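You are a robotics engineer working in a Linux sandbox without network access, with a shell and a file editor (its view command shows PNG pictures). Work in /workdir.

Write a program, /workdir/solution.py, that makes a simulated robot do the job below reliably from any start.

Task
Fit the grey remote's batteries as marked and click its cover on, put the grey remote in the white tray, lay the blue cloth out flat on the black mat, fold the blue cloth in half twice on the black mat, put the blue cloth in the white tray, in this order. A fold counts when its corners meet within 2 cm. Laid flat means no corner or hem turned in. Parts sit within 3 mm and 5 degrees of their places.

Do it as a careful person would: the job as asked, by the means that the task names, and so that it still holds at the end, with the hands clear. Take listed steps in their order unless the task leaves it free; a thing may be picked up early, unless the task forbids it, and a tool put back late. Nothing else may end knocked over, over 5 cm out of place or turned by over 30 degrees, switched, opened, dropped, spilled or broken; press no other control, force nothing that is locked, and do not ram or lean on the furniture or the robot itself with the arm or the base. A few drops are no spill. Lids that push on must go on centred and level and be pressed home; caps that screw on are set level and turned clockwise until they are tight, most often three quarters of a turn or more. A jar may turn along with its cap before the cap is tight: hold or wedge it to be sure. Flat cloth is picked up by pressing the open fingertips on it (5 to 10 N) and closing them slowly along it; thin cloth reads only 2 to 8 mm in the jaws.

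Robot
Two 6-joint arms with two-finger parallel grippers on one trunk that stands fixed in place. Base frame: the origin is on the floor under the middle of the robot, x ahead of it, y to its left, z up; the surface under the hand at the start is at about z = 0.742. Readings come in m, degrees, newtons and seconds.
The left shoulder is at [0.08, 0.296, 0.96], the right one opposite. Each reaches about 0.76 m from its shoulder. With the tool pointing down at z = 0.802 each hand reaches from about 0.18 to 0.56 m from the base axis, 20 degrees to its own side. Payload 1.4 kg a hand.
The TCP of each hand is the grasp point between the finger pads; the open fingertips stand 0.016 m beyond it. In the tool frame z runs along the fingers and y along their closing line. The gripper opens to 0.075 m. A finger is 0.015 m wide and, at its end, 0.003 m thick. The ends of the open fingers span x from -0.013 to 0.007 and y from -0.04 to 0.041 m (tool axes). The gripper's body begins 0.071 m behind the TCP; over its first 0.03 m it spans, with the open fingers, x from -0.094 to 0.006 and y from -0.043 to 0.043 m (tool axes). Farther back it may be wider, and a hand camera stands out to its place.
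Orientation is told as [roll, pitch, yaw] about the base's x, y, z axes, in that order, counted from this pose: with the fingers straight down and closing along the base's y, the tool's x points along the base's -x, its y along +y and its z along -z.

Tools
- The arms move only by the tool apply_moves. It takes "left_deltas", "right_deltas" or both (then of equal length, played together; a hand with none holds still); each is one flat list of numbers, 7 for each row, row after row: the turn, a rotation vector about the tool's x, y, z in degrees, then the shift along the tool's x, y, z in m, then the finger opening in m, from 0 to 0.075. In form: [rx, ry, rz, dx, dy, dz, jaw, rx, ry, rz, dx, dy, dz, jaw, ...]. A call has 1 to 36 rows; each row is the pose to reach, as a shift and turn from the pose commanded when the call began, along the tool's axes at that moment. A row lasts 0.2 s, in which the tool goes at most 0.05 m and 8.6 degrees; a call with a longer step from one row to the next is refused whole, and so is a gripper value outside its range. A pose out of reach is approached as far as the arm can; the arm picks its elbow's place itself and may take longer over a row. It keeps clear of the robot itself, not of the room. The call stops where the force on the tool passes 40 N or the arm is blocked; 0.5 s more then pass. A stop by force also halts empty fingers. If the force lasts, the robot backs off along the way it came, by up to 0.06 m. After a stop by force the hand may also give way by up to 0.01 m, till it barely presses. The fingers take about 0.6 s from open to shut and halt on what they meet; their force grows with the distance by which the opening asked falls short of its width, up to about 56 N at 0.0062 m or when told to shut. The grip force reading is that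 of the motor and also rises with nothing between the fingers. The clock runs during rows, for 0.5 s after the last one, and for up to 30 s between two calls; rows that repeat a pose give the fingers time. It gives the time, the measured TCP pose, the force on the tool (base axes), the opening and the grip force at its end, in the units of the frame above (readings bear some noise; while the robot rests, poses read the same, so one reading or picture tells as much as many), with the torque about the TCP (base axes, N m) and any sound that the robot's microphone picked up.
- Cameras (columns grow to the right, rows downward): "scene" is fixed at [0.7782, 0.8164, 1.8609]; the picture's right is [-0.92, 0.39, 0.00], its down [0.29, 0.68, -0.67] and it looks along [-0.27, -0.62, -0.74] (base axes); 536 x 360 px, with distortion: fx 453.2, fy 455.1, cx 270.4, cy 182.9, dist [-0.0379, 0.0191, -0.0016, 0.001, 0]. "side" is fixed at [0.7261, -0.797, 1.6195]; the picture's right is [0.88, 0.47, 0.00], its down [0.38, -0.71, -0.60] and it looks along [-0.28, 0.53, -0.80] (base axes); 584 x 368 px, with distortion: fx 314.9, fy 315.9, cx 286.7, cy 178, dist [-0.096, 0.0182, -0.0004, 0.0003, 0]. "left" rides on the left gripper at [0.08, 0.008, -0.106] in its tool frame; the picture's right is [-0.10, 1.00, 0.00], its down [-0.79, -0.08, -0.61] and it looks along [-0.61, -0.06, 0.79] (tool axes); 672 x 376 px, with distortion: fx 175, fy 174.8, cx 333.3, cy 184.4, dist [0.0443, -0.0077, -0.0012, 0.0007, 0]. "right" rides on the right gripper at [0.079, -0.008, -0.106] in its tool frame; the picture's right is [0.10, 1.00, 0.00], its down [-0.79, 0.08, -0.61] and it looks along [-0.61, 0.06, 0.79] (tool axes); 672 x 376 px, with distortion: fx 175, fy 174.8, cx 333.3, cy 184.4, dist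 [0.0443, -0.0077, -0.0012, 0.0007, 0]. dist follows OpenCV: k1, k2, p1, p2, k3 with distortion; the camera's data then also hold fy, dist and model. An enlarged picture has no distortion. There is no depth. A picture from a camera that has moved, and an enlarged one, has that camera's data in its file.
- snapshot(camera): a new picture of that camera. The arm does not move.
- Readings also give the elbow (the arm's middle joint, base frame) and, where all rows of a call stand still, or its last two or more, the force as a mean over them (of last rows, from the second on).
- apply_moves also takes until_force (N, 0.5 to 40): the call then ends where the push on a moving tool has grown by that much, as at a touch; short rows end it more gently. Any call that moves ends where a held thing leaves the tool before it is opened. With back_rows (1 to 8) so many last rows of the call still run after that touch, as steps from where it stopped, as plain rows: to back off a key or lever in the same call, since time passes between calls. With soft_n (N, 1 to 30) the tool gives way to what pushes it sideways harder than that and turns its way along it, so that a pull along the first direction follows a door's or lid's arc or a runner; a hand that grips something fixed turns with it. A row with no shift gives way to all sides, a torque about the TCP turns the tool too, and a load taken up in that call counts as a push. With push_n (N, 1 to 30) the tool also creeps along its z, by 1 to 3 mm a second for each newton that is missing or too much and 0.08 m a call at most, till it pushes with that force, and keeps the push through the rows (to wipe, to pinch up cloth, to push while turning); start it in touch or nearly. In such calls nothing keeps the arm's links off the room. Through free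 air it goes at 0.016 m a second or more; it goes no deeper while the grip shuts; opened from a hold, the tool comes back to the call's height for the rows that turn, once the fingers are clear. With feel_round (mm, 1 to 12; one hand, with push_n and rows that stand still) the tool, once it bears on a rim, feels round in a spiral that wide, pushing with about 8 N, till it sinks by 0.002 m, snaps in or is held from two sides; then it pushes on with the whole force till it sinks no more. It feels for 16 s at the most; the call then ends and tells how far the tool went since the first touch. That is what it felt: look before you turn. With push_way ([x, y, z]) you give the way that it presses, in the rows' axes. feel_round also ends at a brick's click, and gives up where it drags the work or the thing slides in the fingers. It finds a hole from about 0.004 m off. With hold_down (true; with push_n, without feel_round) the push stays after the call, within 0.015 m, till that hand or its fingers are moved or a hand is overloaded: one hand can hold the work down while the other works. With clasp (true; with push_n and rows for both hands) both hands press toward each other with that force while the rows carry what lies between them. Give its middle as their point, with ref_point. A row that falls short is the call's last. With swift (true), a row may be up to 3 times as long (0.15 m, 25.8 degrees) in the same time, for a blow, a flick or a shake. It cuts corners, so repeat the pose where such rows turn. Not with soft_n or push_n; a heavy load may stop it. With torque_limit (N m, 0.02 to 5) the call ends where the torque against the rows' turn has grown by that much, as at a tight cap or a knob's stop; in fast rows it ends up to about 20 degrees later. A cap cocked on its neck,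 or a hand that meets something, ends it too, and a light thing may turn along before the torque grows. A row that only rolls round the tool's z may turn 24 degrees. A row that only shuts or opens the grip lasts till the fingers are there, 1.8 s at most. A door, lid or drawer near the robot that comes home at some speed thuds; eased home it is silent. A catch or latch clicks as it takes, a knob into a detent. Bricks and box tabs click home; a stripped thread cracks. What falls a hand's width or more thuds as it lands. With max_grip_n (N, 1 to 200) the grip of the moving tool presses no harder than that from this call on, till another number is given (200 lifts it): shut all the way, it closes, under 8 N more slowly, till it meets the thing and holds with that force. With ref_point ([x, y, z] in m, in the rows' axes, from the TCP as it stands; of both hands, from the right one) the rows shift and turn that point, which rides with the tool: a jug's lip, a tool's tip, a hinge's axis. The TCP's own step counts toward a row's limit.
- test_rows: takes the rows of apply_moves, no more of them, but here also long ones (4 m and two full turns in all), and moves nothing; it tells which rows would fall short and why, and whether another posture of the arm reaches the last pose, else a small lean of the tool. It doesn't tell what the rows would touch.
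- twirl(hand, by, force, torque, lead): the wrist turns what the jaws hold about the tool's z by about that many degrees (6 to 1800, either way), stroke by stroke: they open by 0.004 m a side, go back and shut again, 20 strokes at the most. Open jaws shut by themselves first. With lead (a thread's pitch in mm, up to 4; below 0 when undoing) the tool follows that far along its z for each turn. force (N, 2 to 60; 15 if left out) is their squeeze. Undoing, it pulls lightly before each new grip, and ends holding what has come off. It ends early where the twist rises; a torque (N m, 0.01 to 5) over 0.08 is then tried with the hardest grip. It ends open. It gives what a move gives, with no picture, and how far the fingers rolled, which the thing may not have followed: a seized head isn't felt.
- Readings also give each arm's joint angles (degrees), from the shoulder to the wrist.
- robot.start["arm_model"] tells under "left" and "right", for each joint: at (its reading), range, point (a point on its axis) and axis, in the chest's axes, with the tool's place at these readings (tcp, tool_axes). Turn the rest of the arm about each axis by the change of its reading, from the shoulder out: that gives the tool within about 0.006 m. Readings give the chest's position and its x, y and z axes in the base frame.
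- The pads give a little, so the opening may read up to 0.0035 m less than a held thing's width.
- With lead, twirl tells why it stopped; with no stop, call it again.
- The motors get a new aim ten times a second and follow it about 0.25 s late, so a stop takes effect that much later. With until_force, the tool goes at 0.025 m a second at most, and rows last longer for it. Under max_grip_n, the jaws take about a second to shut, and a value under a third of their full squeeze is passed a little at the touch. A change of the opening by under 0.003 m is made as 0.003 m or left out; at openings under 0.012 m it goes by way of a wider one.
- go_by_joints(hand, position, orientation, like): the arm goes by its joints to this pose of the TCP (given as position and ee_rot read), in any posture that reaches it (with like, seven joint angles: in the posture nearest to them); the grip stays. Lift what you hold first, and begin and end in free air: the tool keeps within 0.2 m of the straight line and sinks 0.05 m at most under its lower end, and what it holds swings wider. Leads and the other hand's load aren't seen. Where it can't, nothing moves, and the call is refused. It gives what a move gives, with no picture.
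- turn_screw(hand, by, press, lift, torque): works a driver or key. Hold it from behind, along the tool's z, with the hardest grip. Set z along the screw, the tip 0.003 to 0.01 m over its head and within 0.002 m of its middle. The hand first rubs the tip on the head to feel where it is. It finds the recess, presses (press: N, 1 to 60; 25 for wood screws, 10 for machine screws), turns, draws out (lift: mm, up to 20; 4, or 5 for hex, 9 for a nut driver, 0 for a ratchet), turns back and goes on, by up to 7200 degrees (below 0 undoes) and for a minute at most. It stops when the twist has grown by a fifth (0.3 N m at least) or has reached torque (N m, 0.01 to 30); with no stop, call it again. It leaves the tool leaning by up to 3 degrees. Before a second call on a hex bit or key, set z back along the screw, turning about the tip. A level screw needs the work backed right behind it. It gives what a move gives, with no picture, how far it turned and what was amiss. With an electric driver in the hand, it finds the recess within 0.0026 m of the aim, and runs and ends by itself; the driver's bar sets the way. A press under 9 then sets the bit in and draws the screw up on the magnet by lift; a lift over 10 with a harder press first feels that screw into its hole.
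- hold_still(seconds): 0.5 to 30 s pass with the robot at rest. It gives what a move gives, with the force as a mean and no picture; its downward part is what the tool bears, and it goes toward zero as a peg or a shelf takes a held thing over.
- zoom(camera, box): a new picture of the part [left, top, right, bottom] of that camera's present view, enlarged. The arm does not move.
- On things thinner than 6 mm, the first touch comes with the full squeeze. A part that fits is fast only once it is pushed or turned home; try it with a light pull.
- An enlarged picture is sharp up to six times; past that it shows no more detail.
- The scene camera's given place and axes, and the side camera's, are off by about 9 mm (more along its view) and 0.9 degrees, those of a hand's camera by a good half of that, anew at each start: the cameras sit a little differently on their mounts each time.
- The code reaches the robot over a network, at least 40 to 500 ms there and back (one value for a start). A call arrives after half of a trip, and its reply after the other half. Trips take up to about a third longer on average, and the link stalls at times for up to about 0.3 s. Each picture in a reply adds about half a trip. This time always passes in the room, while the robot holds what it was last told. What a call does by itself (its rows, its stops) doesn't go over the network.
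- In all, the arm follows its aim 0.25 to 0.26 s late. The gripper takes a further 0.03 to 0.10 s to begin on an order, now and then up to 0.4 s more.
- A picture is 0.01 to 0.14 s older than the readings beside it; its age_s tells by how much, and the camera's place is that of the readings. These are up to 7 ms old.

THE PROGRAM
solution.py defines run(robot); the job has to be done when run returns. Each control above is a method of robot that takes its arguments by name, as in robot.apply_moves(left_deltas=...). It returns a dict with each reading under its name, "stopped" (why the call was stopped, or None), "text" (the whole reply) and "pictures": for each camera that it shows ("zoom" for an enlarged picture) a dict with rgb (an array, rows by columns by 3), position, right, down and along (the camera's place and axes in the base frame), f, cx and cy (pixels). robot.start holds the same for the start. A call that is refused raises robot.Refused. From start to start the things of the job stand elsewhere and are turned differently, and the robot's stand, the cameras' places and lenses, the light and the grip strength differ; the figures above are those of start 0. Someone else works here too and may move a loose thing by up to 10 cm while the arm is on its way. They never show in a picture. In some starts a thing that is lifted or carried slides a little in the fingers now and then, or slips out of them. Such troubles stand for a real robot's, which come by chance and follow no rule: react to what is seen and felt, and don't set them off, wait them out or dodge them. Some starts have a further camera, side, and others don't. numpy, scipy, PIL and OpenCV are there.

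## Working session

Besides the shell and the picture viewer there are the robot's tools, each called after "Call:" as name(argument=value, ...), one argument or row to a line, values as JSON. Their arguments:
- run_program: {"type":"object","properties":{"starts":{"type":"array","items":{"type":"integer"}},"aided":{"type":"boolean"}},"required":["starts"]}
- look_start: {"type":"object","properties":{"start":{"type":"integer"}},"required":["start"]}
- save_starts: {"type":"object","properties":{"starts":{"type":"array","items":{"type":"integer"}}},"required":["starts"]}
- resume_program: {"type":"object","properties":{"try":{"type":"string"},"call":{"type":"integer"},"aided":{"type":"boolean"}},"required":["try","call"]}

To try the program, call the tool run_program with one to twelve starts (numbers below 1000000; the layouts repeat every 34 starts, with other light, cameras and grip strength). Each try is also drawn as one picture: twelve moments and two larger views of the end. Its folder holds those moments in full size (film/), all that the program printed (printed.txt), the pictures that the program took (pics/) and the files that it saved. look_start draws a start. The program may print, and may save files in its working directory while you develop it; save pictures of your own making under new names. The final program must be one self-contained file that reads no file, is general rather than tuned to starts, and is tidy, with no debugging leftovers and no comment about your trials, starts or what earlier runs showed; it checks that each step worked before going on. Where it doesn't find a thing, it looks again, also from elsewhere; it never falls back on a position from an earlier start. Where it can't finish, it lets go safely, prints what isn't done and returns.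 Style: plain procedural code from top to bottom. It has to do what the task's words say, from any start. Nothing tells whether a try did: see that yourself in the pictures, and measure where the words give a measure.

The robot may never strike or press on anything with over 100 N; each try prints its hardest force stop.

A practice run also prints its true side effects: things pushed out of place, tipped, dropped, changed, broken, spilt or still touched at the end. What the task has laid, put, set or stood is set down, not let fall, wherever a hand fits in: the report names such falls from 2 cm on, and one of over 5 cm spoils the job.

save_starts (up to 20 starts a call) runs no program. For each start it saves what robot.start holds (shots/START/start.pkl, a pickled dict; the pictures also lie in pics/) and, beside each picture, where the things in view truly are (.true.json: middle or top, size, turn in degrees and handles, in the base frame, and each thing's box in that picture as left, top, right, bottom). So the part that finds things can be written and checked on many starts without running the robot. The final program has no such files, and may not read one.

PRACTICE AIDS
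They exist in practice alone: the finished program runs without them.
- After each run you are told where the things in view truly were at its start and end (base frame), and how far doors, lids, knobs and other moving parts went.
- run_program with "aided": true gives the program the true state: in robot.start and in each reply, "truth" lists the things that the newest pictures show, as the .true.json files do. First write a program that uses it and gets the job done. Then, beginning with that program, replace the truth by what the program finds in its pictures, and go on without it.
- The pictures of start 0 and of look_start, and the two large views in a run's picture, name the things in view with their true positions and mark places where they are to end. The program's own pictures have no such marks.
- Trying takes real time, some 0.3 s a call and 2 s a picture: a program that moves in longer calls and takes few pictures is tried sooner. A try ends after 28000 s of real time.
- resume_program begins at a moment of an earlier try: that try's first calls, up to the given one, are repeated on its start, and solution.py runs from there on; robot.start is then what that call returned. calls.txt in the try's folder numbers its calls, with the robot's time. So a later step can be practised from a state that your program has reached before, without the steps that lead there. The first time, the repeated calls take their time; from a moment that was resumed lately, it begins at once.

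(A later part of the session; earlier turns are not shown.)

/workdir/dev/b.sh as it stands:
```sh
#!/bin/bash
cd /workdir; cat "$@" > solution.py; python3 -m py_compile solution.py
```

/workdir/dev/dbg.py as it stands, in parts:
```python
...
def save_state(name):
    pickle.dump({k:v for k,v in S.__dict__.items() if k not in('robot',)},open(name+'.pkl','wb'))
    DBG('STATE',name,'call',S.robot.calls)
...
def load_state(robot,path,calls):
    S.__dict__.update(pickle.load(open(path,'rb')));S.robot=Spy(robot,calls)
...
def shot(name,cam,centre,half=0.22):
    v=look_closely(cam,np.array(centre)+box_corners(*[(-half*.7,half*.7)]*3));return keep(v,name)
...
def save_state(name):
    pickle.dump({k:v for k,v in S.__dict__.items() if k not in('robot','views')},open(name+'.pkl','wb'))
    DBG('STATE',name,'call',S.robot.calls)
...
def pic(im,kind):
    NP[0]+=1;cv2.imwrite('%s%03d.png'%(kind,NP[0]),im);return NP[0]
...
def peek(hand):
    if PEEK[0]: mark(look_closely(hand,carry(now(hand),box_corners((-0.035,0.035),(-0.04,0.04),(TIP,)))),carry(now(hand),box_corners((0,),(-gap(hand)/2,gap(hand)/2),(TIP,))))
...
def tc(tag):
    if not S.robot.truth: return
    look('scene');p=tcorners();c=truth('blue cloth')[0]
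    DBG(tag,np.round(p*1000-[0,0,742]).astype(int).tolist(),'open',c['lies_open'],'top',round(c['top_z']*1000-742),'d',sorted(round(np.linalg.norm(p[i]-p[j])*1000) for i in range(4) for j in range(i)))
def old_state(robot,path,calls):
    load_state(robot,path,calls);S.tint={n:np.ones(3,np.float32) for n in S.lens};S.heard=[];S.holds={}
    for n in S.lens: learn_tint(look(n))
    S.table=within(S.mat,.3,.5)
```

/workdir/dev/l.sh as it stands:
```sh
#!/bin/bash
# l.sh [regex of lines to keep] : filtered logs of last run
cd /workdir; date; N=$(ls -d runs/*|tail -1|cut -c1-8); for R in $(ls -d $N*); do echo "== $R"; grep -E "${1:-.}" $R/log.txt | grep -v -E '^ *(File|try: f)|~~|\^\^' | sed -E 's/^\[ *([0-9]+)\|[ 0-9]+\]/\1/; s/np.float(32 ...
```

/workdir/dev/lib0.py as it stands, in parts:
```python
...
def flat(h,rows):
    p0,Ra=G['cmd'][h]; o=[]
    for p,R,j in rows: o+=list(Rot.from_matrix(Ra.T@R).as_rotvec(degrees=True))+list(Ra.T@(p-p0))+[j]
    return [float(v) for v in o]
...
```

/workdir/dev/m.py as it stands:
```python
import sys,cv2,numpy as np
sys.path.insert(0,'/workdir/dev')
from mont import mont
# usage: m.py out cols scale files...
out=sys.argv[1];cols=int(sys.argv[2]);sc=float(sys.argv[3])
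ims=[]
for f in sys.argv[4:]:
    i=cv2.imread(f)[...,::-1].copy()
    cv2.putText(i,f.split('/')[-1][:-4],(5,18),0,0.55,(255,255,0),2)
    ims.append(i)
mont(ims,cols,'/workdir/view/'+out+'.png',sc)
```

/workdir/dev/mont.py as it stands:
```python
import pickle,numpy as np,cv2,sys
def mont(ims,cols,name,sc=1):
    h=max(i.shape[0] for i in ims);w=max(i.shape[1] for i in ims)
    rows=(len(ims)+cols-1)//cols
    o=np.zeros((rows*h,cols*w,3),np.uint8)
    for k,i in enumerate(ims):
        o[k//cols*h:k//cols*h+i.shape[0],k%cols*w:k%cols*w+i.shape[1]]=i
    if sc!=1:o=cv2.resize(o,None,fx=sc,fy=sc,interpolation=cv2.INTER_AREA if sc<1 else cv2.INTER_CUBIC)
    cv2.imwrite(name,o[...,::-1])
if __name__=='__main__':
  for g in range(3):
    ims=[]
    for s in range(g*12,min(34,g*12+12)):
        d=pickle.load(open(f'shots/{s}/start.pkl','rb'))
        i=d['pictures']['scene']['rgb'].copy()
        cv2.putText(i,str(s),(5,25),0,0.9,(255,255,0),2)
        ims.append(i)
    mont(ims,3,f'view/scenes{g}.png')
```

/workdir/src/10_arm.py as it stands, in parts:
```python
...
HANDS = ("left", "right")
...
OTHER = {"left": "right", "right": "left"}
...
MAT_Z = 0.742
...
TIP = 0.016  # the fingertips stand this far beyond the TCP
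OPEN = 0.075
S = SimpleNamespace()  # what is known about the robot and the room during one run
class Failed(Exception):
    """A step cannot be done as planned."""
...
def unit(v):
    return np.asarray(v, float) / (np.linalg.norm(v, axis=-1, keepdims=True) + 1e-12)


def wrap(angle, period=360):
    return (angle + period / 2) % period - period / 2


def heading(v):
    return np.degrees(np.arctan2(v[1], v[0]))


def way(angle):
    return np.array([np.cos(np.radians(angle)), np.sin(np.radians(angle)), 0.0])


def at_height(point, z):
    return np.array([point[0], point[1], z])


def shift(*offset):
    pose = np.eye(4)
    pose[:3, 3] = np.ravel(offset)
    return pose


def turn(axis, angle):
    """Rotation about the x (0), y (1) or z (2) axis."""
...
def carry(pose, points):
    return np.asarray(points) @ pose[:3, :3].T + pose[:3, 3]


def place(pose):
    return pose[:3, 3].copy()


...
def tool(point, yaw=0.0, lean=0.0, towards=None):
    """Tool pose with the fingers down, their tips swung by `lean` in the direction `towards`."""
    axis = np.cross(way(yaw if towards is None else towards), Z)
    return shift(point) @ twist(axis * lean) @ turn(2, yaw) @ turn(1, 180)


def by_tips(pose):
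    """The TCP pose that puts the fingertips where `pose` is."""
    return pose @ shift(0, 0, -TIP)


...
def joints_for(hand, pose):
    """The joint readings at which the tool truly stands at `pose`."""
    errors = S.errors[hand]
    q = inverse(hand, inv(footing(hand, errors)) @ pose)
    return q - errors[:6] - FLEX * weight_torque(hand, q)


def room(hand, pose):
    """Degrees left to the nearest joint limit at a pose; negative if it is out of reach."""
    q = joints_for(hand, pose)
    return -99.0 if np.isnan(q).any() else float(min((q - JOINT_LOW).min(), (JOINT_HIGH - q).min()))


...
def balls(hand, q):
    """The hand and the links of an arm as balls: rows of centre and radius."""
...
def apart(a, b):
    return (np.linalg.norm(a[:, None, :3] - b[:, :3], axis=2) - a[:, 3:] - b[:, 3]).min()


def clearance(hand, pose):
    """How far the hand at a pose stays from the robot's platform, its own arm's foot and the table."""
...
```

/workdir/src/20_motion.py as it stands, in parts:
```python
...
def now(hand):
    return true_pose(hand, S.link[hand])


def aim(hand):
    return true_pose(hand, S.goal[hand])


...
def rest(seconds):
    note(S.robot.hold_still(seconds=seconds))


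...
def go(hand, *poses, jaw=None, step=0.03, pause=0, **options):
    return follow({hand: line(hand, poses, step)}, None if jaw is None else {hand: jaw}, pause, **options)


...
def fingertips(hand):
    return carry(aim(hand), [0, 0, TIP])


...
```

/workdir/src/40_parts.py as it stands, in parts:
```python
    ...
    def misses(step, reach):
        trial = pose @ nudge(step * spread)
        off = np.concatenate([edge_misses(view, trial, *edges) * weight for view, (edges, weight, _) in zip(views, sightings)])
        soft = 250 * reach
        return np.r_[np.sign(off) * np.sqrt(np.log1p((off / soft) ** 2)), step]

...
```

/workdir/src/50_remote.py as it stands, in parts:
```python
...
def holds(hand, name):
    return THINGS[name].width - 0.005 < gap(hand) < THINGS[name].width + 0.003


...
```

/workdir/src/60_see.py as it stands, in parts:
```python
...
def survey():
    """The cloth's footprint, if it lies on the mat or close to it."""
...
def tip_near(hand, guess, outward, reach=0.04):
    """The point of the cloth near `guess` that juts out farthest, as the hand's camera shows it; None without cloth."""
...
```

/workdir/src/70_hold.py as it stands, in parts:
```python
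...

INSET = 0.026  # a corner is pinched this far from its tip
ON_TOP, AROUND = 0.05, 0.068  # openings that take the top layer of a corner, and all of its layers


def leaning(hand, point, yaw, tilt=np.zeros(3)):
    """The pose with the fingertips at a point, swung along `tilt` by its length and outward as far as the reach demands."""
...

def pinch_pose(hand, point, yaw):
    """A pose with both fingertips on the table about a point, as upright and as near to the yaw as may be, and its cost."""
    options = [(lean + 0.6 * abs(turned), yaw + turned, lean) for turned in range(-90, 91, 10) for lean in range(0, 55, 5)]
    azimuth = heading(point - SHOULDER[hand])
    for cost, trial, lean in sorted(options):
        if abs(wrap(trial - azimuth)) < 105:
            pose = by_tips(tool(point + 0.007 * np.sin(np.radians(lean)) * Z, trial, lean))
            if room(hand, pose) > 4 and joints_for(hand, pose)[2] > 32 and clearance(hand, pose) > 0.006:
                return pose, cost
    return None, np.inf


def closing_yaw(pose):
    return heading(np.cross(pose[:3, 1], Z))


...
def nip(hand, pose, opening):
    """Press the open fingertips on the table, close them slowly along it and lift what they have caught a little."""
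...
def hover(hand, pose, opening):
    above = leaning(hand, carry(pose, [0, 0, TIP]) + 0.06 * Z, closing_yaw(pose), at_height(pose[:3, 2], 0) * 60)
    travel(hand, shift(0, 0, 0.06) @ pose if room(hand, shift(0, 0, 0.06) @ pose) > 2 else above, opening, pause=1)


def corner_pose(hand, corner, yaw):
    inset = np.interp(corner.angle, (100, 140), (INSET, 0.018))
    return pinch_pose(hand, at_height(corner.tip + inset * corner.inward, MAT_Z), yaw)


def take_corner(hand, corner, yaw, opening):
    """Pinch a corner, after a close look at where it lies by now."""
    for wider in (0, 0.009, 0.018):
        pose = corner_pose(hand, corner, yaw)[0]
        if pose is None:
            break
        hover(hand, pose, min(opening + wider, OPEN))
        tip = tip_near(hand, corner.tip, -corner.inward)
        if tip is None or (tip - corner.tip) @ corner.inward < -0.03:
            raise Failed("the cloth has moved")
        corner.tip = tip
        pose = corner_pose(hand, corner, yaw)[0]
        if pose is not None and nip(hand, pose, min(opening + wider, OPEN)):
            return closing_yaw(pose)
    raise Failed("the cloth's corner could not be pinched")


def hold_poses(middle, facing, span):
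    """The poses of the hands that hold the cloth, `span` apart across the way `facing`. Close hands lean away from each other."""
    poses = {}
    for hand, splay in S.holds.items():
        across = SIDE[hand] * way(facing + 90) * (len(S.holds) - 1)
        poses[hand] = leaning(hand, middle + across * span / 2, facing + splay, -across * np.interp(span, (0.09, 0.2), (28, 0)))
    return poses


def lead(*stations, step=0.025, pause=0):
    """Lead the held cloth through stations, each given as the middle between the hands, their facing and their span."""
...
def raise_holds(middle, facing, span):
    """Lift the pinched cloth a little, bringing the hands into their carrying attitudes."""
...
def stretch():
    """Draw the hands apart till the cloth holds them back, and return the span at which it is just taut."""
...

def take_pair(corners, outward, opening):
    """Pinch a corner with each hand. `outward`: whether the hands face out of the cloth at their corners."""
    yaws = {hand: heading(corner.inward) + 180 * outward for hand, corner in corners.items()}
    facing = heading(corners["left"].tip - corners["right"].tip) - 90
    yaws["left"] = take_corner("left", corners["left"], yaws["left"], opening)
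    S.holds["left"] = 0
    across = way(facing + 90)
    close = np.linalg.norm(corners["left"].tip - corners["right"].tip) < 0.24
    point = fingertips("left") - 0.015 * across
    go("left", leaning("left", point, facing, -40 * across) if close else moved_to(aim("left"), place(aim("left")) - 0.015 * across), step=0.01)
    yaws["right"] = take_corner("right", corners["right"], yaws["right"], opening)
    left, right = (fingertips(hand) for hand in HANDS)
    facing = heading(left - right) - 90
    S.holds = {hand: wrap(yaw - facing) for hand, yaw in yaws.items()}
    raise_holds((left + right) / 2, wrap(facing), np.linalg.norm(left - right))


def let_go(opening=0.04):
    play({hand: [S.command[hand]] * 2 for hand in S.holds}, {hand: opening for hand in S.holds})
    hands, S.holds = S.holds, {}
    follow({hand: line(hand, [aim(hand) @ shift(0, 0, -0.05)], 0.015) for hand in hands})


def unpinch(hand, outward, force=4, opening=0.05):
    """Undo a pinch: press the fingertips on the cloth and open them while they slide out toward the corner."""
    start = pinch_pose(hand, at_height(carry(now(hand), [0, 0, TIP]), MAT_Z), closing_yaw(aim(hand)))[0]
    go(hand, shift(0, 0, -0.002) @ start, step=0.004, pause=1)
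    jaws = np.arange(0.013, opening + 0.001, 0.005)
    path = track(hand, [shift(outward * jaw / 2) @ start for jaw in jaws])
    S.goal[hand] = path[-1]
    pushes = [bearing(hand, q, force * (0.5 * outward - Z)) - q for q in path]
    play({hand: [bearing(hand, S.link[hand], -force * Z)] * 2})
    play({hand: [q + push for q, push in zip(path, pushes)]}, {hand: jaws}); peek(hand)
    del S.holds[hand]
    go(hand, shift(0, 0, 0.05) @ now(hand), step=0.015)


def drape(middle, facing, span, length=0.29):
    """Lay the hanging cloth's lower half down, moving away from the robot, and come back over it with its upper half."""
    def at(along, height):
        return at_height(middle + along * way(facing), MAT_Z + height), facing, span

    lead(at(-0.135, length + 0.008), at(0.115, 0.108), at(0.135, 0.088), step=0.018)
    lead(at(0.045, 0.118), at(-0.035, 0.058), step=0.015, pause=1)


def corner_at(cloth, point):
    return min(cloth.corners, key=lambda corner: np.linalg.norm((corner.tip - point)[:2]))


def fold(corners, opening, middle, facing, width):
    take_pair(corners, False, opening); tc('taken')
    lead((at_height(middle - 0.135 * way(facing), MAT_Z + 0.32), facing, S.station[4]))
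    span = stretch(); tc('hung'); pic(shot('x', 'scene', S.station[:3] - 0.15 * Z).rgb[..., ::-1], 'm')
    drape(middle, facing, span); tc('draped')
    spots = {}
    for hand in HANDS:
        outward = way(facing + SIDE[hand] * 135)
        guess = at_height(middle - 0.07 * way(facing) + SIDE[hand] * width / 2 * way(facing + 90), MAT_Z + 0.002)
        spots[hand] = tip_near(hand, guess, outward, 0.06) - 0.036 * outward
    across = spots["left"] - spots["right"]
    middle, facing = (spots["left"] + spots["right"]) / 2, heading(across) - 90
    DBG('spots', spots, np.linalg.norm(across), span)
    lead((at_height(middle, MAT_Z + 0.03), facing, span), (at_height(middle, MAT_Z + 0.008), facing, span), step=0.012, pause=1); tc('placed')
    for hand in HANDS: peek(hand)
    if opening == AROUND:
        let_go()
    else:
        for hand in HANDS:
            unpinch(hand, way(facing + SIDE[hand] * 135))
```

Call:
resume_program(
  try="020_start1",
  call=210,
  aided=true,
)

```text
start 1: the program ran to its end; ended at 390 s after 61 calls; force stops 0; side effects: hb cloth is still touched; picture: runs/053_start1/film.png
truly, at the start (base frame, m): grey remote middle [0.362, 0.299, 0.751], turned -94.0 degrees; red battery middle [0.269, 0.489, 0.747], turned 28.0 degrees; red battery middle [0.223, 0.281, 0.747], turned -67.0 degrees; battery cover middle [0.288, 0.243, 0.746], turned -81.0 degrees; white tray top [0.485, -0.418, 0.744], turned -67.0 degrees; blue cloth middle [0.549, 0.351, 0.757], its own corners [[0.447, 0.368, 0.741], [0.49, 0.269, 0.741], [0.627, 0.377, 0.741], [0.498, 0.445, 0.747]], 30% lying open; black mat top [0.436, -0.03, 0.742], turned -90.0 degrees; battery rest middle [0.269, 0.35, 0.745], turned -90.0 degrees
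truly, at the end (base frame, m): grey remote middle [0.362, 0.299, 0.751], turned -94.0 degrees; red battery middle [0.269, 0.489, 0.747], turned 28.0 degrees; red battery middle [0.223, 0.281, 0.747], turned -67.0 degrees; battery cover middle [0.288, 0.243, 0.746], turned -81.0 degrees; white tray top [0.485, -0.418, 0.744], turned -67.0 degrees; blue cloth middle [0.409, -0.034, 0.972], its own corners [[0.475, 0.092, 1.083], [0.505, 0.068, 0.84], [0.332, -0.149, 0.813], [0.294, -0.125, 1.099]], 15% lying open; black mat top [0.436, -0.03, 0.742], turned -90.0 degrees
```

```bash
cd /workdir && W=250 dev/l.sh; python3 dev/m.py a 4 0.6 $(ls -tr $(ls -d runs/*|tail -1)/m0*.png | tail -10)
```

```text
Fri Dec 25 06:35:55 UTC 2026
== runs/053_start1
318 SURVEY 1 area 0.97 [(0, 58, 4), (1, 86, 1), (2, 95, 2), (3, 89, 2)]
318 flat [[292, 125, 2], [596, 98, 2], [575, -194, 5], [276, -192, 7]] open 0.94 top 19 d [293, 299, 305, 317, 426, 432]
332 nip left 0.05 gap 0.0029
340 >> call 236 ['stopped in row 1 (right hand): the held thing left the tool; the commanded pose is now the measured one']
342 >> call 237 ['stopped in row 3 (right hand): the held thing left the tool; the commanded pose is now the measured one']
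353 nip right 0.05 gap 0.002
359 span 0.234 0.24
360 span 0.252 0.249
361 span 0.27 0.259
362 span 0.288 0.26
363 STATE hung call 249
363 hung [[384, 99, 339], [410, 111, 108], [417, -164, 66], [375, -180, 351]] open 0.13 top 373 d [233, 278, 279, 289, 381, 381]
370 rested [[384, 98, 340], [414, 108, 108], [419, -164, 66], [375, -180, 352]] open 0.14 top 373 d [234, 275, 278, 290, 379, 381]
378 shaken [[384, 98, 339], [420, 106, 106], [420, -164, 65], [376, -181, 351]] open 0.13 top 372 d [236, 273, 279, 290, 380, 381]
386 shaken [[383, 97, 339], [395, 91, 106], [409, -164, 63], [377, -181, 349]] open 0.13 top 372 d [233, 259, 278, 288, 365, 381]
390 turned [[477, 74, 341], [511, 50, 98], [332, -165, 71], [295, -142, 357]] open 0.15 top 365 d [247, 281, 283, 289, 388, 389]
```

View /workdir/view/a.png

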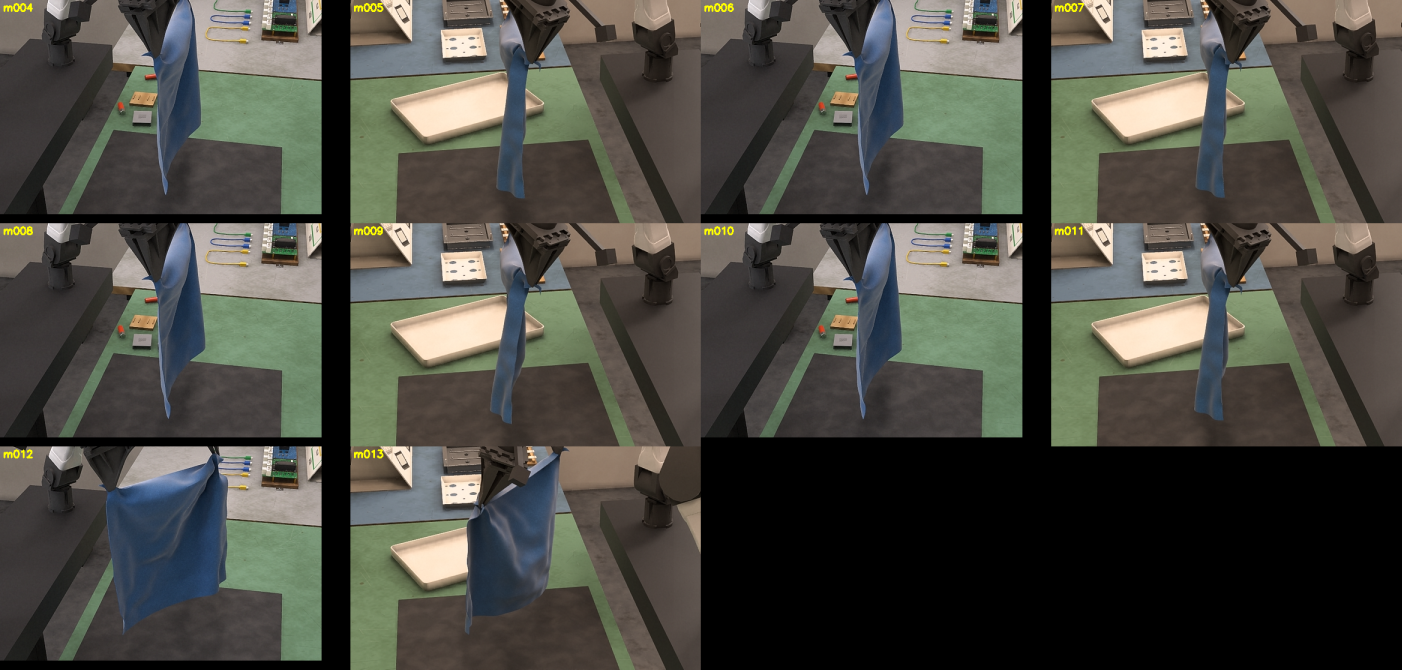

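```bash
cd /workdir && cat > dev/e7.py <<'EOF'
@guard
def run(robot):
    load_state(robot,'/workdir/runs/053_start1/hung.pkl',249)
    p=S.station[:3].copy();lead((p,-55,S.station[4]));rest(1)
    for h in HANDS:
        peek(h)
        for n in S.fixed: pic(shot('x', n, fingertips(h)-.03*Z,.07).rgb[..., ::-1], 'm')
    for n in S.fixed: pic(shot('x', n, S.station[:3] - 0.15 * Z,.2).rgb[..., ::-1], 'm')
EOF
dev/b.sh src/[1-7]*.py dev/dbg.py dev/e7.py
```

```text
(no output)
```

Call:
resume_program(
  try="053_start1",
  call=249,
  aided=true,
)

```text
start 1: the program ran to its end; ended at 368 s after 10 calls; force stops 0; side effects: hb cloth is still touched; picture: runs/054_start1/film.png
truly, at the start (base frame, m): grey remote middle [0.362, 0.299, 0.751], turned -94.0 degrees; red battery middle [0.269, 0.489, 0.747], turned 28.0 degrees; red battery middle [0.223, 0.281, 0.747], turned -67.0 degrees; battery cover middle [0.288, 0.243, 0.746], turned -81.0 degrees; white tray top [0.485, -0.418, 0.744], turned -67.0 degrees; blue cloth middle [0.549, 0.351, 0.757], its own corners [[0.447, 0.368, 0.741], [0.49, 0.269, 0.741], [0.627, 0.377, 0.741], [0.498, 0.445, 0.747]], 30% lying open; black mat top [0.436, -0.03, 0.742], turned -90.0 degrees; battery rest middle [0.269, 0.35, 0.745], turned -90.0 degrees
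truly, at the end (base frame, m): grey remote middle [0.362, 0.299, 0.751], turned -94.0 degrees; red battery middle [0.269, 0.489, 0.747], turned 28.0 degrees; red battery middle [0.223, 0.281, 0.747], turned -67.0 degrees; battery cover middle [0.288, 0.243, 0.746], turned -81.0 degrees; white tray top [0.485, -0.418, 0.744], turned -67.0 degrees; blue cloth middle [0.411, -0.038, 0.971], its own corners [[0.507, 0.065, 1.087], [0.542, 0.029, 0.841], [0.301, -0.121, 0.808], [0.275, -0.097, 1.098]], 15% lying open; black mat top [0.436, -0.03, 0.742], turned -90.0 degrees
```

```bash
cd /workdir && W=250 dev/l.sh; python3 dev/m.py a 3 0.8 $(ls -tr $(ls -d runs/*|tail -1)/m0*.png | tail -10)
```

```text
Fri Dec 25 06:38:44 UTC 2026
== runs/054_start1grep: runs/054_start1/log.txt: No such file or directory
```

View /workdir/view/a.png

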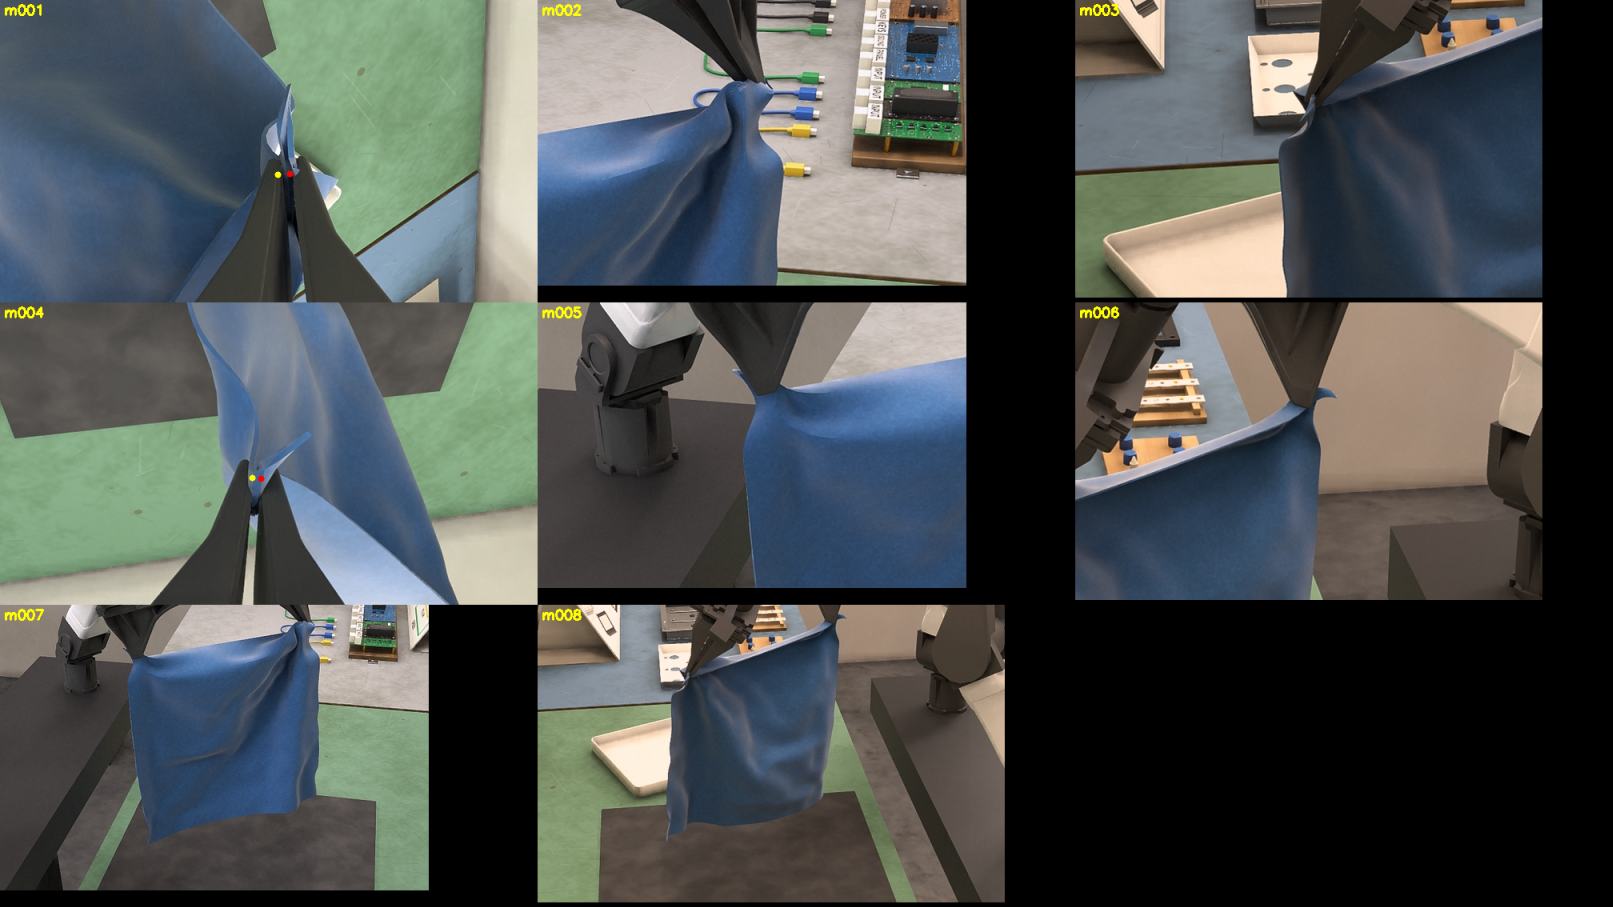

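```bash
cd /workdir && cat > dev/e7.py <<'EOF'
@guard
def run(robot):
    global INSET
    k=int(os.getcwd().split('/')[-1][:3])-55
    INSET,op=[(.018,.05),(.018,.038),(.013,.04),(.022,.062)][k]
    old_state(robot,'/workdir/runs/020_start1/flat.pkl',210)
    m=place(S.mat);c=survey();c1=m+[.02,0,0]
    take_pair({'left':corner_at(c,m+[-.2,.2,0]),'right':corner_at(c,m+[-.2,-.2,0])},False,op)
    p=at_height(c1-[.06,0,0],MAT_Z+.35)
    lead((p,0,S.station[4]));span=stretch();lead((p,-50,span));rest(1);save_state('hung');tc('hung')
    pic(shot('x', 'scene', S.station[:3] - 0.15 * Z,.2).rgb[..., ::-1], 'm')
EOF
dev/b.sh src/[1-7]*.py dev/dbg.py dev/e7.py
```

```text
(no output)
```

Call:
resume_program(
  try="020_start1",
  call=210,
  aided=true,
)

```text
start 1: the program ran to its end; ended at 366 s after 45 calls; force stops 0; side effects: hb cloth is still touched; picture: runs/055_start1/film.png
truly, at the start (base frame, m): grey remote middle [0.362, 0.299, 0.751], turned -94.0 degrees; red battery middle [0.269, 0.489, 0.747], turned 28.0 degrees; red battery middle [0.223, 0.281, 0.747], turned -67.0 degrees; battery cover middle [0.288, 0.243, 0.746], turned -81.0 degrees; white tray top [0.485, -0.418, 0.744], turned -67.0 degrees; blue cloth middle [0.549, 0.351, 0.757], its own corners [[0.447, 0.368, 0.741], [0.49, 0.269, 0.741], [0.627, 0.377, 0.741], [0.498, 0.445, 0.747]], 30% lying open; black mat top [0.436, -0.03, 0.742], turned -90.0 degrees; battery rest middle [0.269, 0.35, 0.745], turned -90.0 degrees
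truly, at the end (base frame, m): grey remote middle [0.362, 0.299, 0.751], turned -94.0 degrees; red battery middle [0.269, 0.489, 0.747], turned 28.0 degrees; red battery middle [0.223, 0.281, 0.747], turned -67.0 degrees; battery cover middle [0.288, 0.243, 0.746], turned -81.0 degrees; white tray top [0.485, -0.418, 0.744], turned -67.0 degrees; blue cloth middle [0.415, -0.042, 0.972], its own corners [[0.499, 0.072, 1.088], [0.544, 0.047, 0.838], [0.286, -0.102, 0.81], [0.283, -0.12, 1.092]], 13% lying open; black mat top [0.436, -0.03, 0.742], turned -90.0 degrees
```

Call:
resume_program(
  try="020_start1",
  call=210,
  aided=true,
)

```text
start 1: the program ran to its end; ended at 376 s after 53 calls; force stops 0; side effects: hb cloth is still touched; picture: runs/056_start1/film.png
truly, at the start (base frame, m): grey remote middle [0.362, 0.299, 0.751], turned -94.0 degrees; red battery middle [0.269, 0.489, 0.747], turned 28.0 degrees; red battery middle [0.223, 0.281, 0.747], turned -67.0 degrees; battery cover middle [0.288, 0.243, 0.746], turned -81.0 degrees; white tray top [0.485, -0.418, 0.744], turned -67.0 degrees; blue cloth middle [0.549, 0.351, 0.757], its own corners [[0.447, 0.368, 0.741], [0.49, 0.269, 0.741], [0.627, 0.377, 0.741], [0.498, 0.445, 0.747]], 30% lying open; black mat top [0.436, -0.03, 0.742], turned -90.0 degrees; battery rest middle [0.269, 0.35, 0.745], turned -90.0 degrees
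truly, at the end (base frame, m): grey remote middle [0.362, 0.299, 0.751], turned -94.0 degrees; red battery middle [0.269, 0.489, 0.747], turned 28.0 degrees; red battery middle [0.223, 0.281, 0.747], turned -67.0 degrees; battery cover middle [0.288, 0.243, 0.746], turned -81.0 degrees; white tray top [0.485, -0.418, 0.744], turned -67.0 degrees; blue cloth middle [0.407, -0.044, 0.968], its own corners [[0.499, 0.079, 1.092], [0.536, 0.04, 0.82], [0.273, -0.113, 0.816], [0.28, -0.12, 1.091]], 12% lying open; black mat top [0.436, -0.03, 0.742], turned -90.0 degrees
```

Call:
resume_program(
  try="020_start1",
  call=210,
  aided=true,
)

```text
start 1: the program ran to its end; ended at 379 s after 56 calls; force stops 0; side effects: hb cloth is still touched; picture: runs/057_start1/film.png
truly, at the start (base frame, m): grey remote middle [0.362, 0.299, 0.751], turned -94.0 degrees; red battery middle [0.269, 0.489, 0.747], turned 28.0 degrees; red battery middle [0.223, 0.281, 0.747], turned -67.0 degrees; battery cover middle [0.288, 0.243, 0.746], turned -81.0 degrees; white tray top [0.485, -0.418, 0.744], turned -67.0 degrees; blue cloth middle [0.549, 0.351, 0.757], its own corners [[0.447, 0.368, 0.741], [0.49, 0.269, 0.741], [0.627, 0.377, 0.741], [0.498, 0.445, 0.747]], 30% lying open; black mat top [0.436, -0.03, 0.742], turned -90.0 degrees; battery rest middle [0.269, 0.35, 0.745], turned -90.0 degrees
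truly, at the end (base frame, m): grey remote middle [0.362, 0.299, 0.751], turned -94.0 degrees; red battery middle [0.269, 0.489, 0.747], turned 28.0 degrees; red battery middle [0.223, 0.281, 0.747], turned -67.0 degrees; battery cover middle [0.288, 0.243, 0.746], turned -81.0 degrees; white tray top [0.485, -0.418, 0.744], turned -67.0 degrees; blue cloth middle [0.411, -0.037, 0.973], its own corners [[0.5, 0.081, 1.096], [0.546, 0.053, 0.839], [0.32, -0.146, 0.817], [0.281, -0.123, 1.1]], 14% lying open; black mat top [0.436, -0.03, 0.742], turned -90.0 degrees
```

```bash
cd /workdir; for r in 055 056 057; do grep -E 'nip|hung \[|span|Fail' runs/${r}_start1/log.txt | cut -c13-200; done; python3 dev/m.py a 7 0.33 runs/05[567]_start1/m0*.png
```

```text
   nip left 0.05 gap 0.0025
   nip right 0.05 gap 0.002
    span 0.242 0.246
    span 0.26 0.258
    span 0.278 0.271
    span 0.296 0.276
 hung [[501, 54, 346], [544, 31, 97], [286, -118, 68], [284, -137, 350]] open 0.13 top 366 d [254, 283, 289, 299, 391, 400]
   nip left 0.038 gap 0.002
   nip right 0.038 gap 0.0
   nip right 0.047 gap 0.002
    span 0.247 0.248
    span 0.265 0.263
    span 0.283 0.278
    span 0.301 0.283
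 hung [[501, 61, 350], [536, 25, 78], [273, -130, 74], [281, -137, 349]] open 0.12 top 369 d [275, 277, 296, 305, 406, 406]
   nip left 0.04 gap 0.002
   nip right 0.04 gap 0.0
   nip right 0.049 gap 0.0016
    span 0.265 0.272
    span 0.283 0.279
    span 0.301 0.288
 hung [[502, 63, 354], [545, 41, 97], [320, -162, 75], [282, -140, 358]] open 0.14 top 369 d [261, 286, 299, 304, 402, 412]
```

View /workdir/view/a.png

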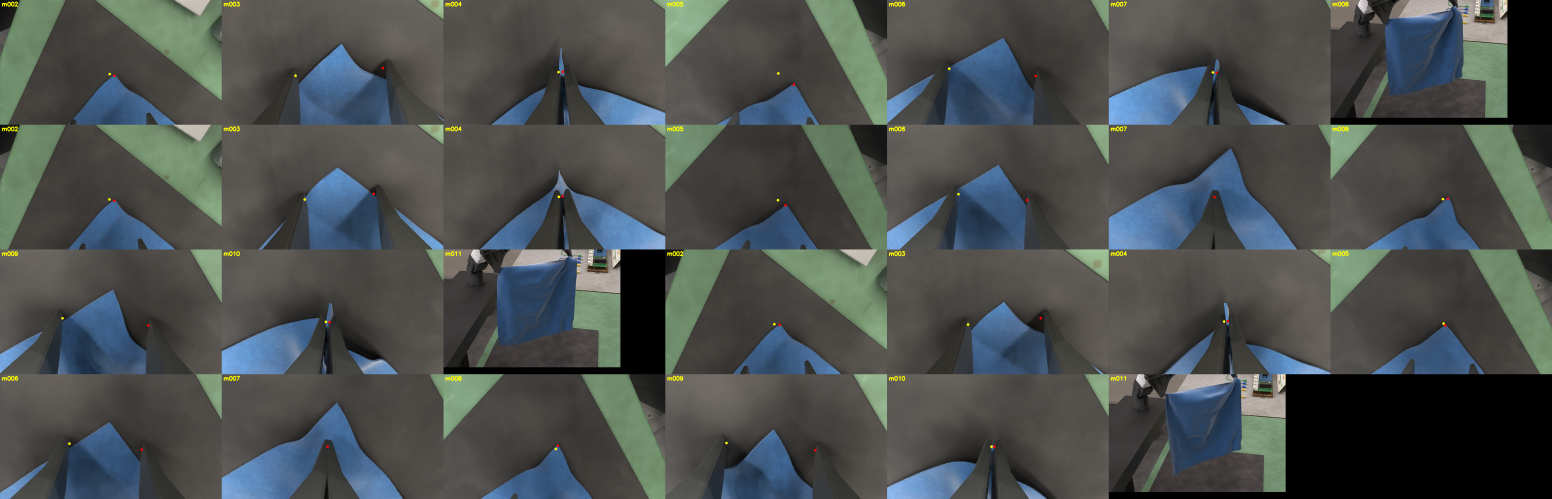

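```bash
cd /workdir && grep -h -E 'cloth \[' runs/01[5-9]_start1/log.txt runs/020_start1/log.txt | cut -c1-170 | tail -24; cat > dev/e7.py <<'EOF'
@guard
def run(robot):
    load_state(robot,'/workdir/runs/057_start1/hung.pkl',CALL)
    p=S.station[:3].copy()
    for f in(-50,50):
        lead((p,f,S.station[4]));rest(1);tc('h')
        for n in S.fixed: pic(shot('x', n, fingertips('left')-.14*Z,.15).rgb[..., ::-1], 'm')
EOF
C=$(grep 'STATE hung' runs/057_start1/log.txt | awk '{print $NF}'); echo $C; sed -i "s/CALL/$C/" dev/e7.py; dev/b.sh src/[1-7]*.py dev/dbg.py dev/e7.py
```

```text
[  244| 125]  cloth [[0.507, 0.066, 1.096], [0.464, 0.099, 0.831], [0.504, -0.198, 0.843], [0.516, -0.156, 1.12]] open 0.17 top 1.12
[  256| 151]  cloth [[0.301, 0.075, 0.744], [0.509, 0.11, 0.743], [0.512, -0.205, 0.743], [0.324, -0.176, 0.749]] open 0.76 top 0.774
[  294| 218]  cloth [[0.55, 0.096, 0.791], [0.519, 0.078, 1.073], [0.558, 0.087, 0.826], [0.387, 0.033, 0.783]] open 0.18 top 1.09
[  309| 257]  cloth [[0.557, 0.184, 0.747], [0.301, 0.091, 0.753], [0.526, 0.127, 0.77], [0.44, 0.102, 0.743]] open 0.37 top 0.795
[  268|  25]  cloth [[0.204, 0.106, 0.741], [0.509, 0.109, 0.743], [0.511, -0.204, 0.743], [0.267, -0.171, 0.762]] open 0.86 top 0.766
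[  302|  83]  cloth [[0.273, 0.115, 0.808], [0.278, 0.106, 1.089], [0.266, -0.189, 1.097], [0.215, -0.182, 0.815]] open 0.15 top 1.099
[  316| 112]  cloth [[0.292, 0.125, 0.744], [0.596, 0.098, 0.744], [0.575, -0.194, 0.747], [0.276, -0.192, 0.749]] open 0.94 top 0.761
[  355| 205]  cloth [[0.533, 0.092, 0.821], [0.35, 0.111, 0.749], [0.343, -0.199, 0.752], [0.538, -0.184, 0.815]] open 0.7 top 0.845
[  357| 211]  cloth [[0.361, 0.096, 0.797], [0.35, 0.111, 0.749], [0.342, -0.199, 0.751], [0.366, -0.182, 0.782]] open 0.48 top 0.812
[  359| 218]  cloth [[0.355, 0.1, 0.748], [0.349, 0.112, 0.747], [0.342, -0.199, 0.749], [0.344, -0.177, 0.745]] open 0.48 top 0.764
[  364| 227]  cloth [[0.355, 0.104, 0.746], [0.35, 0.112, 0.747], [0.342, -0.199, 0.749], [0.336, -0.175, 0.744]] open 0.48 top 0.763
264
```

Call:
resume_program(
  try="057_start1",
  call=264,
  aided=true,
)

```text
start 1: the program ran to its end; ended at 388 s after 10 calls; force stops 0; side effects: hb cloth is still touched; picture: runs/058_start1/film.png
truly, at the start (base frame, m): grey remote middle [0.362, 0.299, 0.751], turned -94.0 degrees; red battery middle [0.269, 0.489, 0.747], turned 28.0 degrees; red battery middle [0.223, 0.281, 0.747], turned -67.0 degrees; battery cover middle [0.288, 0.243, 0.746], turned -81.0 degrees; white tray top [0.485, -0.418, 0.744], turned -67.0 degrees; blue cloth middle [0.549, 0.351, 0.757], its own corners [[0.447, 0.368, 0.741], [0.49, 0.269, 0.741], [0.627, 0.377, 0.741], [0.498, 0.445, 0.747]], 30% lying open; black mat top [0.436, -0.03, 0.742], turned -90.0 degrees; battery rest middle [0.269, 0.35, 0.745], turned -90.0 degrees
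truly, at the end (base frame, m): grey remote middle [0.362, 0.299, 0.751], turned -94.0 degrees; red battery middle [0.269, 0.489, 0.747], turned 28.0 degrees; red battery middle [0.223, 0.281, 0.747], turned -67.0 degrees; battery cover middle [0.288, 0.243, 0.746], turned -81.0 degrees; white tray top [0.485, -0.418, 0.744], turned -67.0 degrees; blue cloth middle [0.403, -0.008, 0.973], its own corners [[0.274, 0.067, 1.1], [0.295, 0.114, 0.836], [0.522, -0.088, 0.817], [0.499, -0.131, 1.105]], 13% lying open; black mat top [0.436, -0.03, 0.742], turned -90.0 degrees
```

```bash
cd /workdir && W=250 dev/l.sh; python3 dev/m.py a 2 1.3 $(ls -tr $(ls -d runs/*|tail -1)/m0*.png | tail -10)
```

```text
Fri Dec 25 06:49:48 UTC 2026
== runs/058_start1
382 h [[502, 63, 353], [545, 42, 95], [320, -160, 71], [282, -140, 356]] open 0.14 top 367 d [262, 288, 299, 303, 403, 413]
388 h [[276, 50, 358], [303, 101, 94], [523, -105, 75], [500, -149, 363]] open 0.14 top 372 d [270, 292, 300, 302, 407, 417]
```

View /workdir/view/a.png

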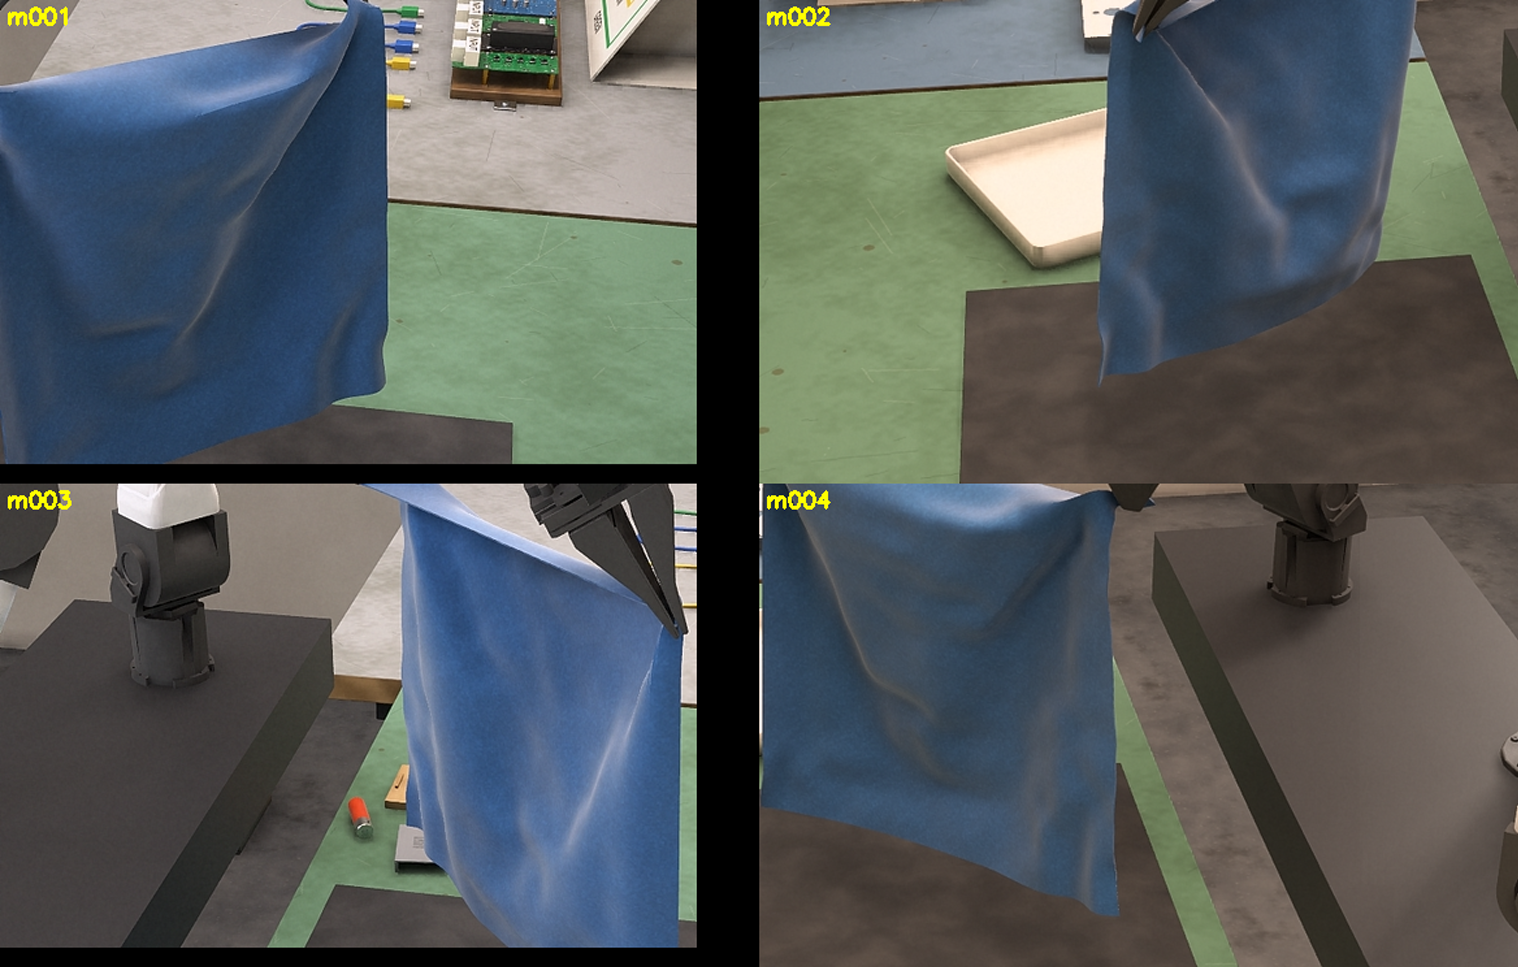

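```bash
cd /workdir
python3 - <<'EOF'
s=open('src/70_hold.py').read()
s=s.replace('''INSET = 0.026  # a corner is pinched this far from its tip
ON_TOP, AROUND = 0.05, 0.068  # openings that take the top layer of a corner, and all of its layers
''','''INSET = 0.017  # a corner is pinched this far from its tip
''')
s=s.replace('''def pinch_pose(hand, point, yaw):''','''def arm_balls(hand, pose):
    return np.vstack(balls(hand, joints_for(hand, pose)))


def pinch_pose(hand, point, yaw, beside=None):''')
s=s.replace('''            pose = by_tips(tool(point + 0.007 * np.sin(np.radians(lean)) * Z, trial, lean))
            if room(hand, pose) > 4 and joints_for(hand, pose)[2] > 32 and clearance(hand, pose) > 0.006:
                return pose, cost''','''            pose = by_tips(tool(point + 0.007 * np.sin(np.radians(lean)) * (Z + way(trial)), trial, lean))
            if room(hand, pose) > 4 and joints_for(hand, pose)[2] > 32 and clearance(hand, pose) > 0.006:
                if beside is None or apart(arm_balls(hand, pose), arm_balls(OTHER[hand], beside)) > 0.012:
                    return pose, cost''')
s=s.replace('''def corner_pose(hand, corner, yaw):
    inset = np.interp(corner.angle, (100, 140), (INSET, 0.018))
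    return pinch_pose(hand, at_height(corner.tip + inset * corner.inward, MAT_Z), yaw)''','''def corner_pose(hand, corner, yaw, inset, beside):
    return pinch_pose(hand, at_height(corner.tip + inset * corner.inward, MAT_Z), yaw, beside)''')
a=s.index("def take_corner");b=s.index("def hold_poses")
s=s[:a]+'''def take_corner(hand, corner, yaw, inset):
    """Pinch a corner, after a close look at where it lies by now."""
    beside = aim(OTHER[hand]) if S.holds else None
    for deeper in (0, 0.004, 0.009):
        pose, opening = corner_pose(hand, corner, yaw, inset + deeper, beside)[0], min(0.018 + 2 * (inset + deeper), OPEN)
        if pose is None:
            break
        hover(hand, pose, opening)
        tip = tip_near(hand, corner.tip, -corner.inward, 0.05)
        if tip is None or (tip - corner.tip) @ corner.inward < -0.03:
            raise Failed("the cloth has moved")
        corner.tip = tip
        pose = corner_pose(hand, corner, yaw, inset + deeper, beside)[0]
        if pose is not None and nip(hand, pose, opening):
            return closing_yaw(pose)
    raise Failed("the cloth's corner could not be pinched")


'''+s[b:]
a=s.index("def take_pair");b=s.index("def let_go")
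s=s[:a]+'''def making_way(pose, towards):
    """The left hand's pose, with its corner pinched, that gives the cloth some slack and the right hand room."""
    point = carry(pose, [0, 0, TIP])
    across = unit(at_height(towards - point, 0))
    tilt = np.interp(np.linalg.norm(towards - point), (0.14, 0.24), (36, 0))
    return leaning("left", at_height(point + 0.012 * across, MAT_Z + 0.012), closing_yaw(pose), tilt * across + 50 * at_height(pose[:3, 2], 0) * (tilt < 1))


def take_pair(corners, outward, inset):
    """Pinch a corner with each hand. `outward`: whether the hands face out of the cloth at their corners."""
    yaws = {hand: heading(corner.inward) + 180 * outward for hand, corner in corners.items()}
    yaws["left"] = take_corner("left", corners["left"], yaws["left"], inset)
    S.holds["left"] = 0
    go("left", making_way(aim("left"), corners["right"].tip), step=0.01)
    yaws["right"] = take_corner("right", corners["right"], yaws["right"], inset)
    left, right = (fingertips(hand) for hand in HANDS)
    facing = heading(left - right) - 90
    S.holds = {hand: wrap(yaw - facing) for hand, yaw in yaws.items()}
    raise_holds((left + right) / 2, wrap(facing), np.linalg.norm(left - right))


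'''+s[b:]
a=s.index("def unpinch");b=s.index("def drape")
s=s[:a]+s[b:]
s=s.replace("def fold(corners, opening,","def fold(corners, inset,").replace("take_pair(corners, False, opening); tc","take_pair(corners, False, inset); tc").replace("- 0.036 * outward","- (inset - 0.003) * outward")
s=s[:s.index("    if opening == AROUND")]+"    let_go()\n"
s=s.replace("lead(at(-0.135, length + 0.008), at(0.115, 0.108), at(0.135, 0.088), step=0.018)","lead(at(-0.15, length + 0.008), at(0.125, 0.108), at(0.15, 0.088), step=0.018)").replace("at(0.045, 0.118), at(-0.035, 0.058)","at(0.05, 0.122), at(-0.035, 0.06)").replace("middle - 0.135 * way(facing)","middle - 0.15 * way(facing)")
open('src/70_hold.py','w').write(s)
EOF
cat > dev/e7.py <<'EOF'
@guard
def run(robot):
    old_state(robot,'/workdir/runs/020_start1/flat.pkl',210)
    m=place(S.mat);c=survey();tc('flat');c1=m+[.02,0,0]
    fold({'left':corner_at(c,m+[-.2,.2,0]),'right':corner_at(c,m+[-.2,-.2,0])},.017,c1,35,.3)
    c=survey();tc('half');save_state('half')
    F=shift(c.middle)@turn(2,35)
    fold({'left':corner_at(c,carry(F,[.08,.16,0])),'right':corner_at(c,carry(F,[-.08,.16,0]))},.021,m,0,.15)
    c=survey();tc('quarter');save_state('quarter')
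EOF
dev/b.sh src/[1-7]*.py dev/dbg.py dev/e7.py
```

```text
(no output)
```

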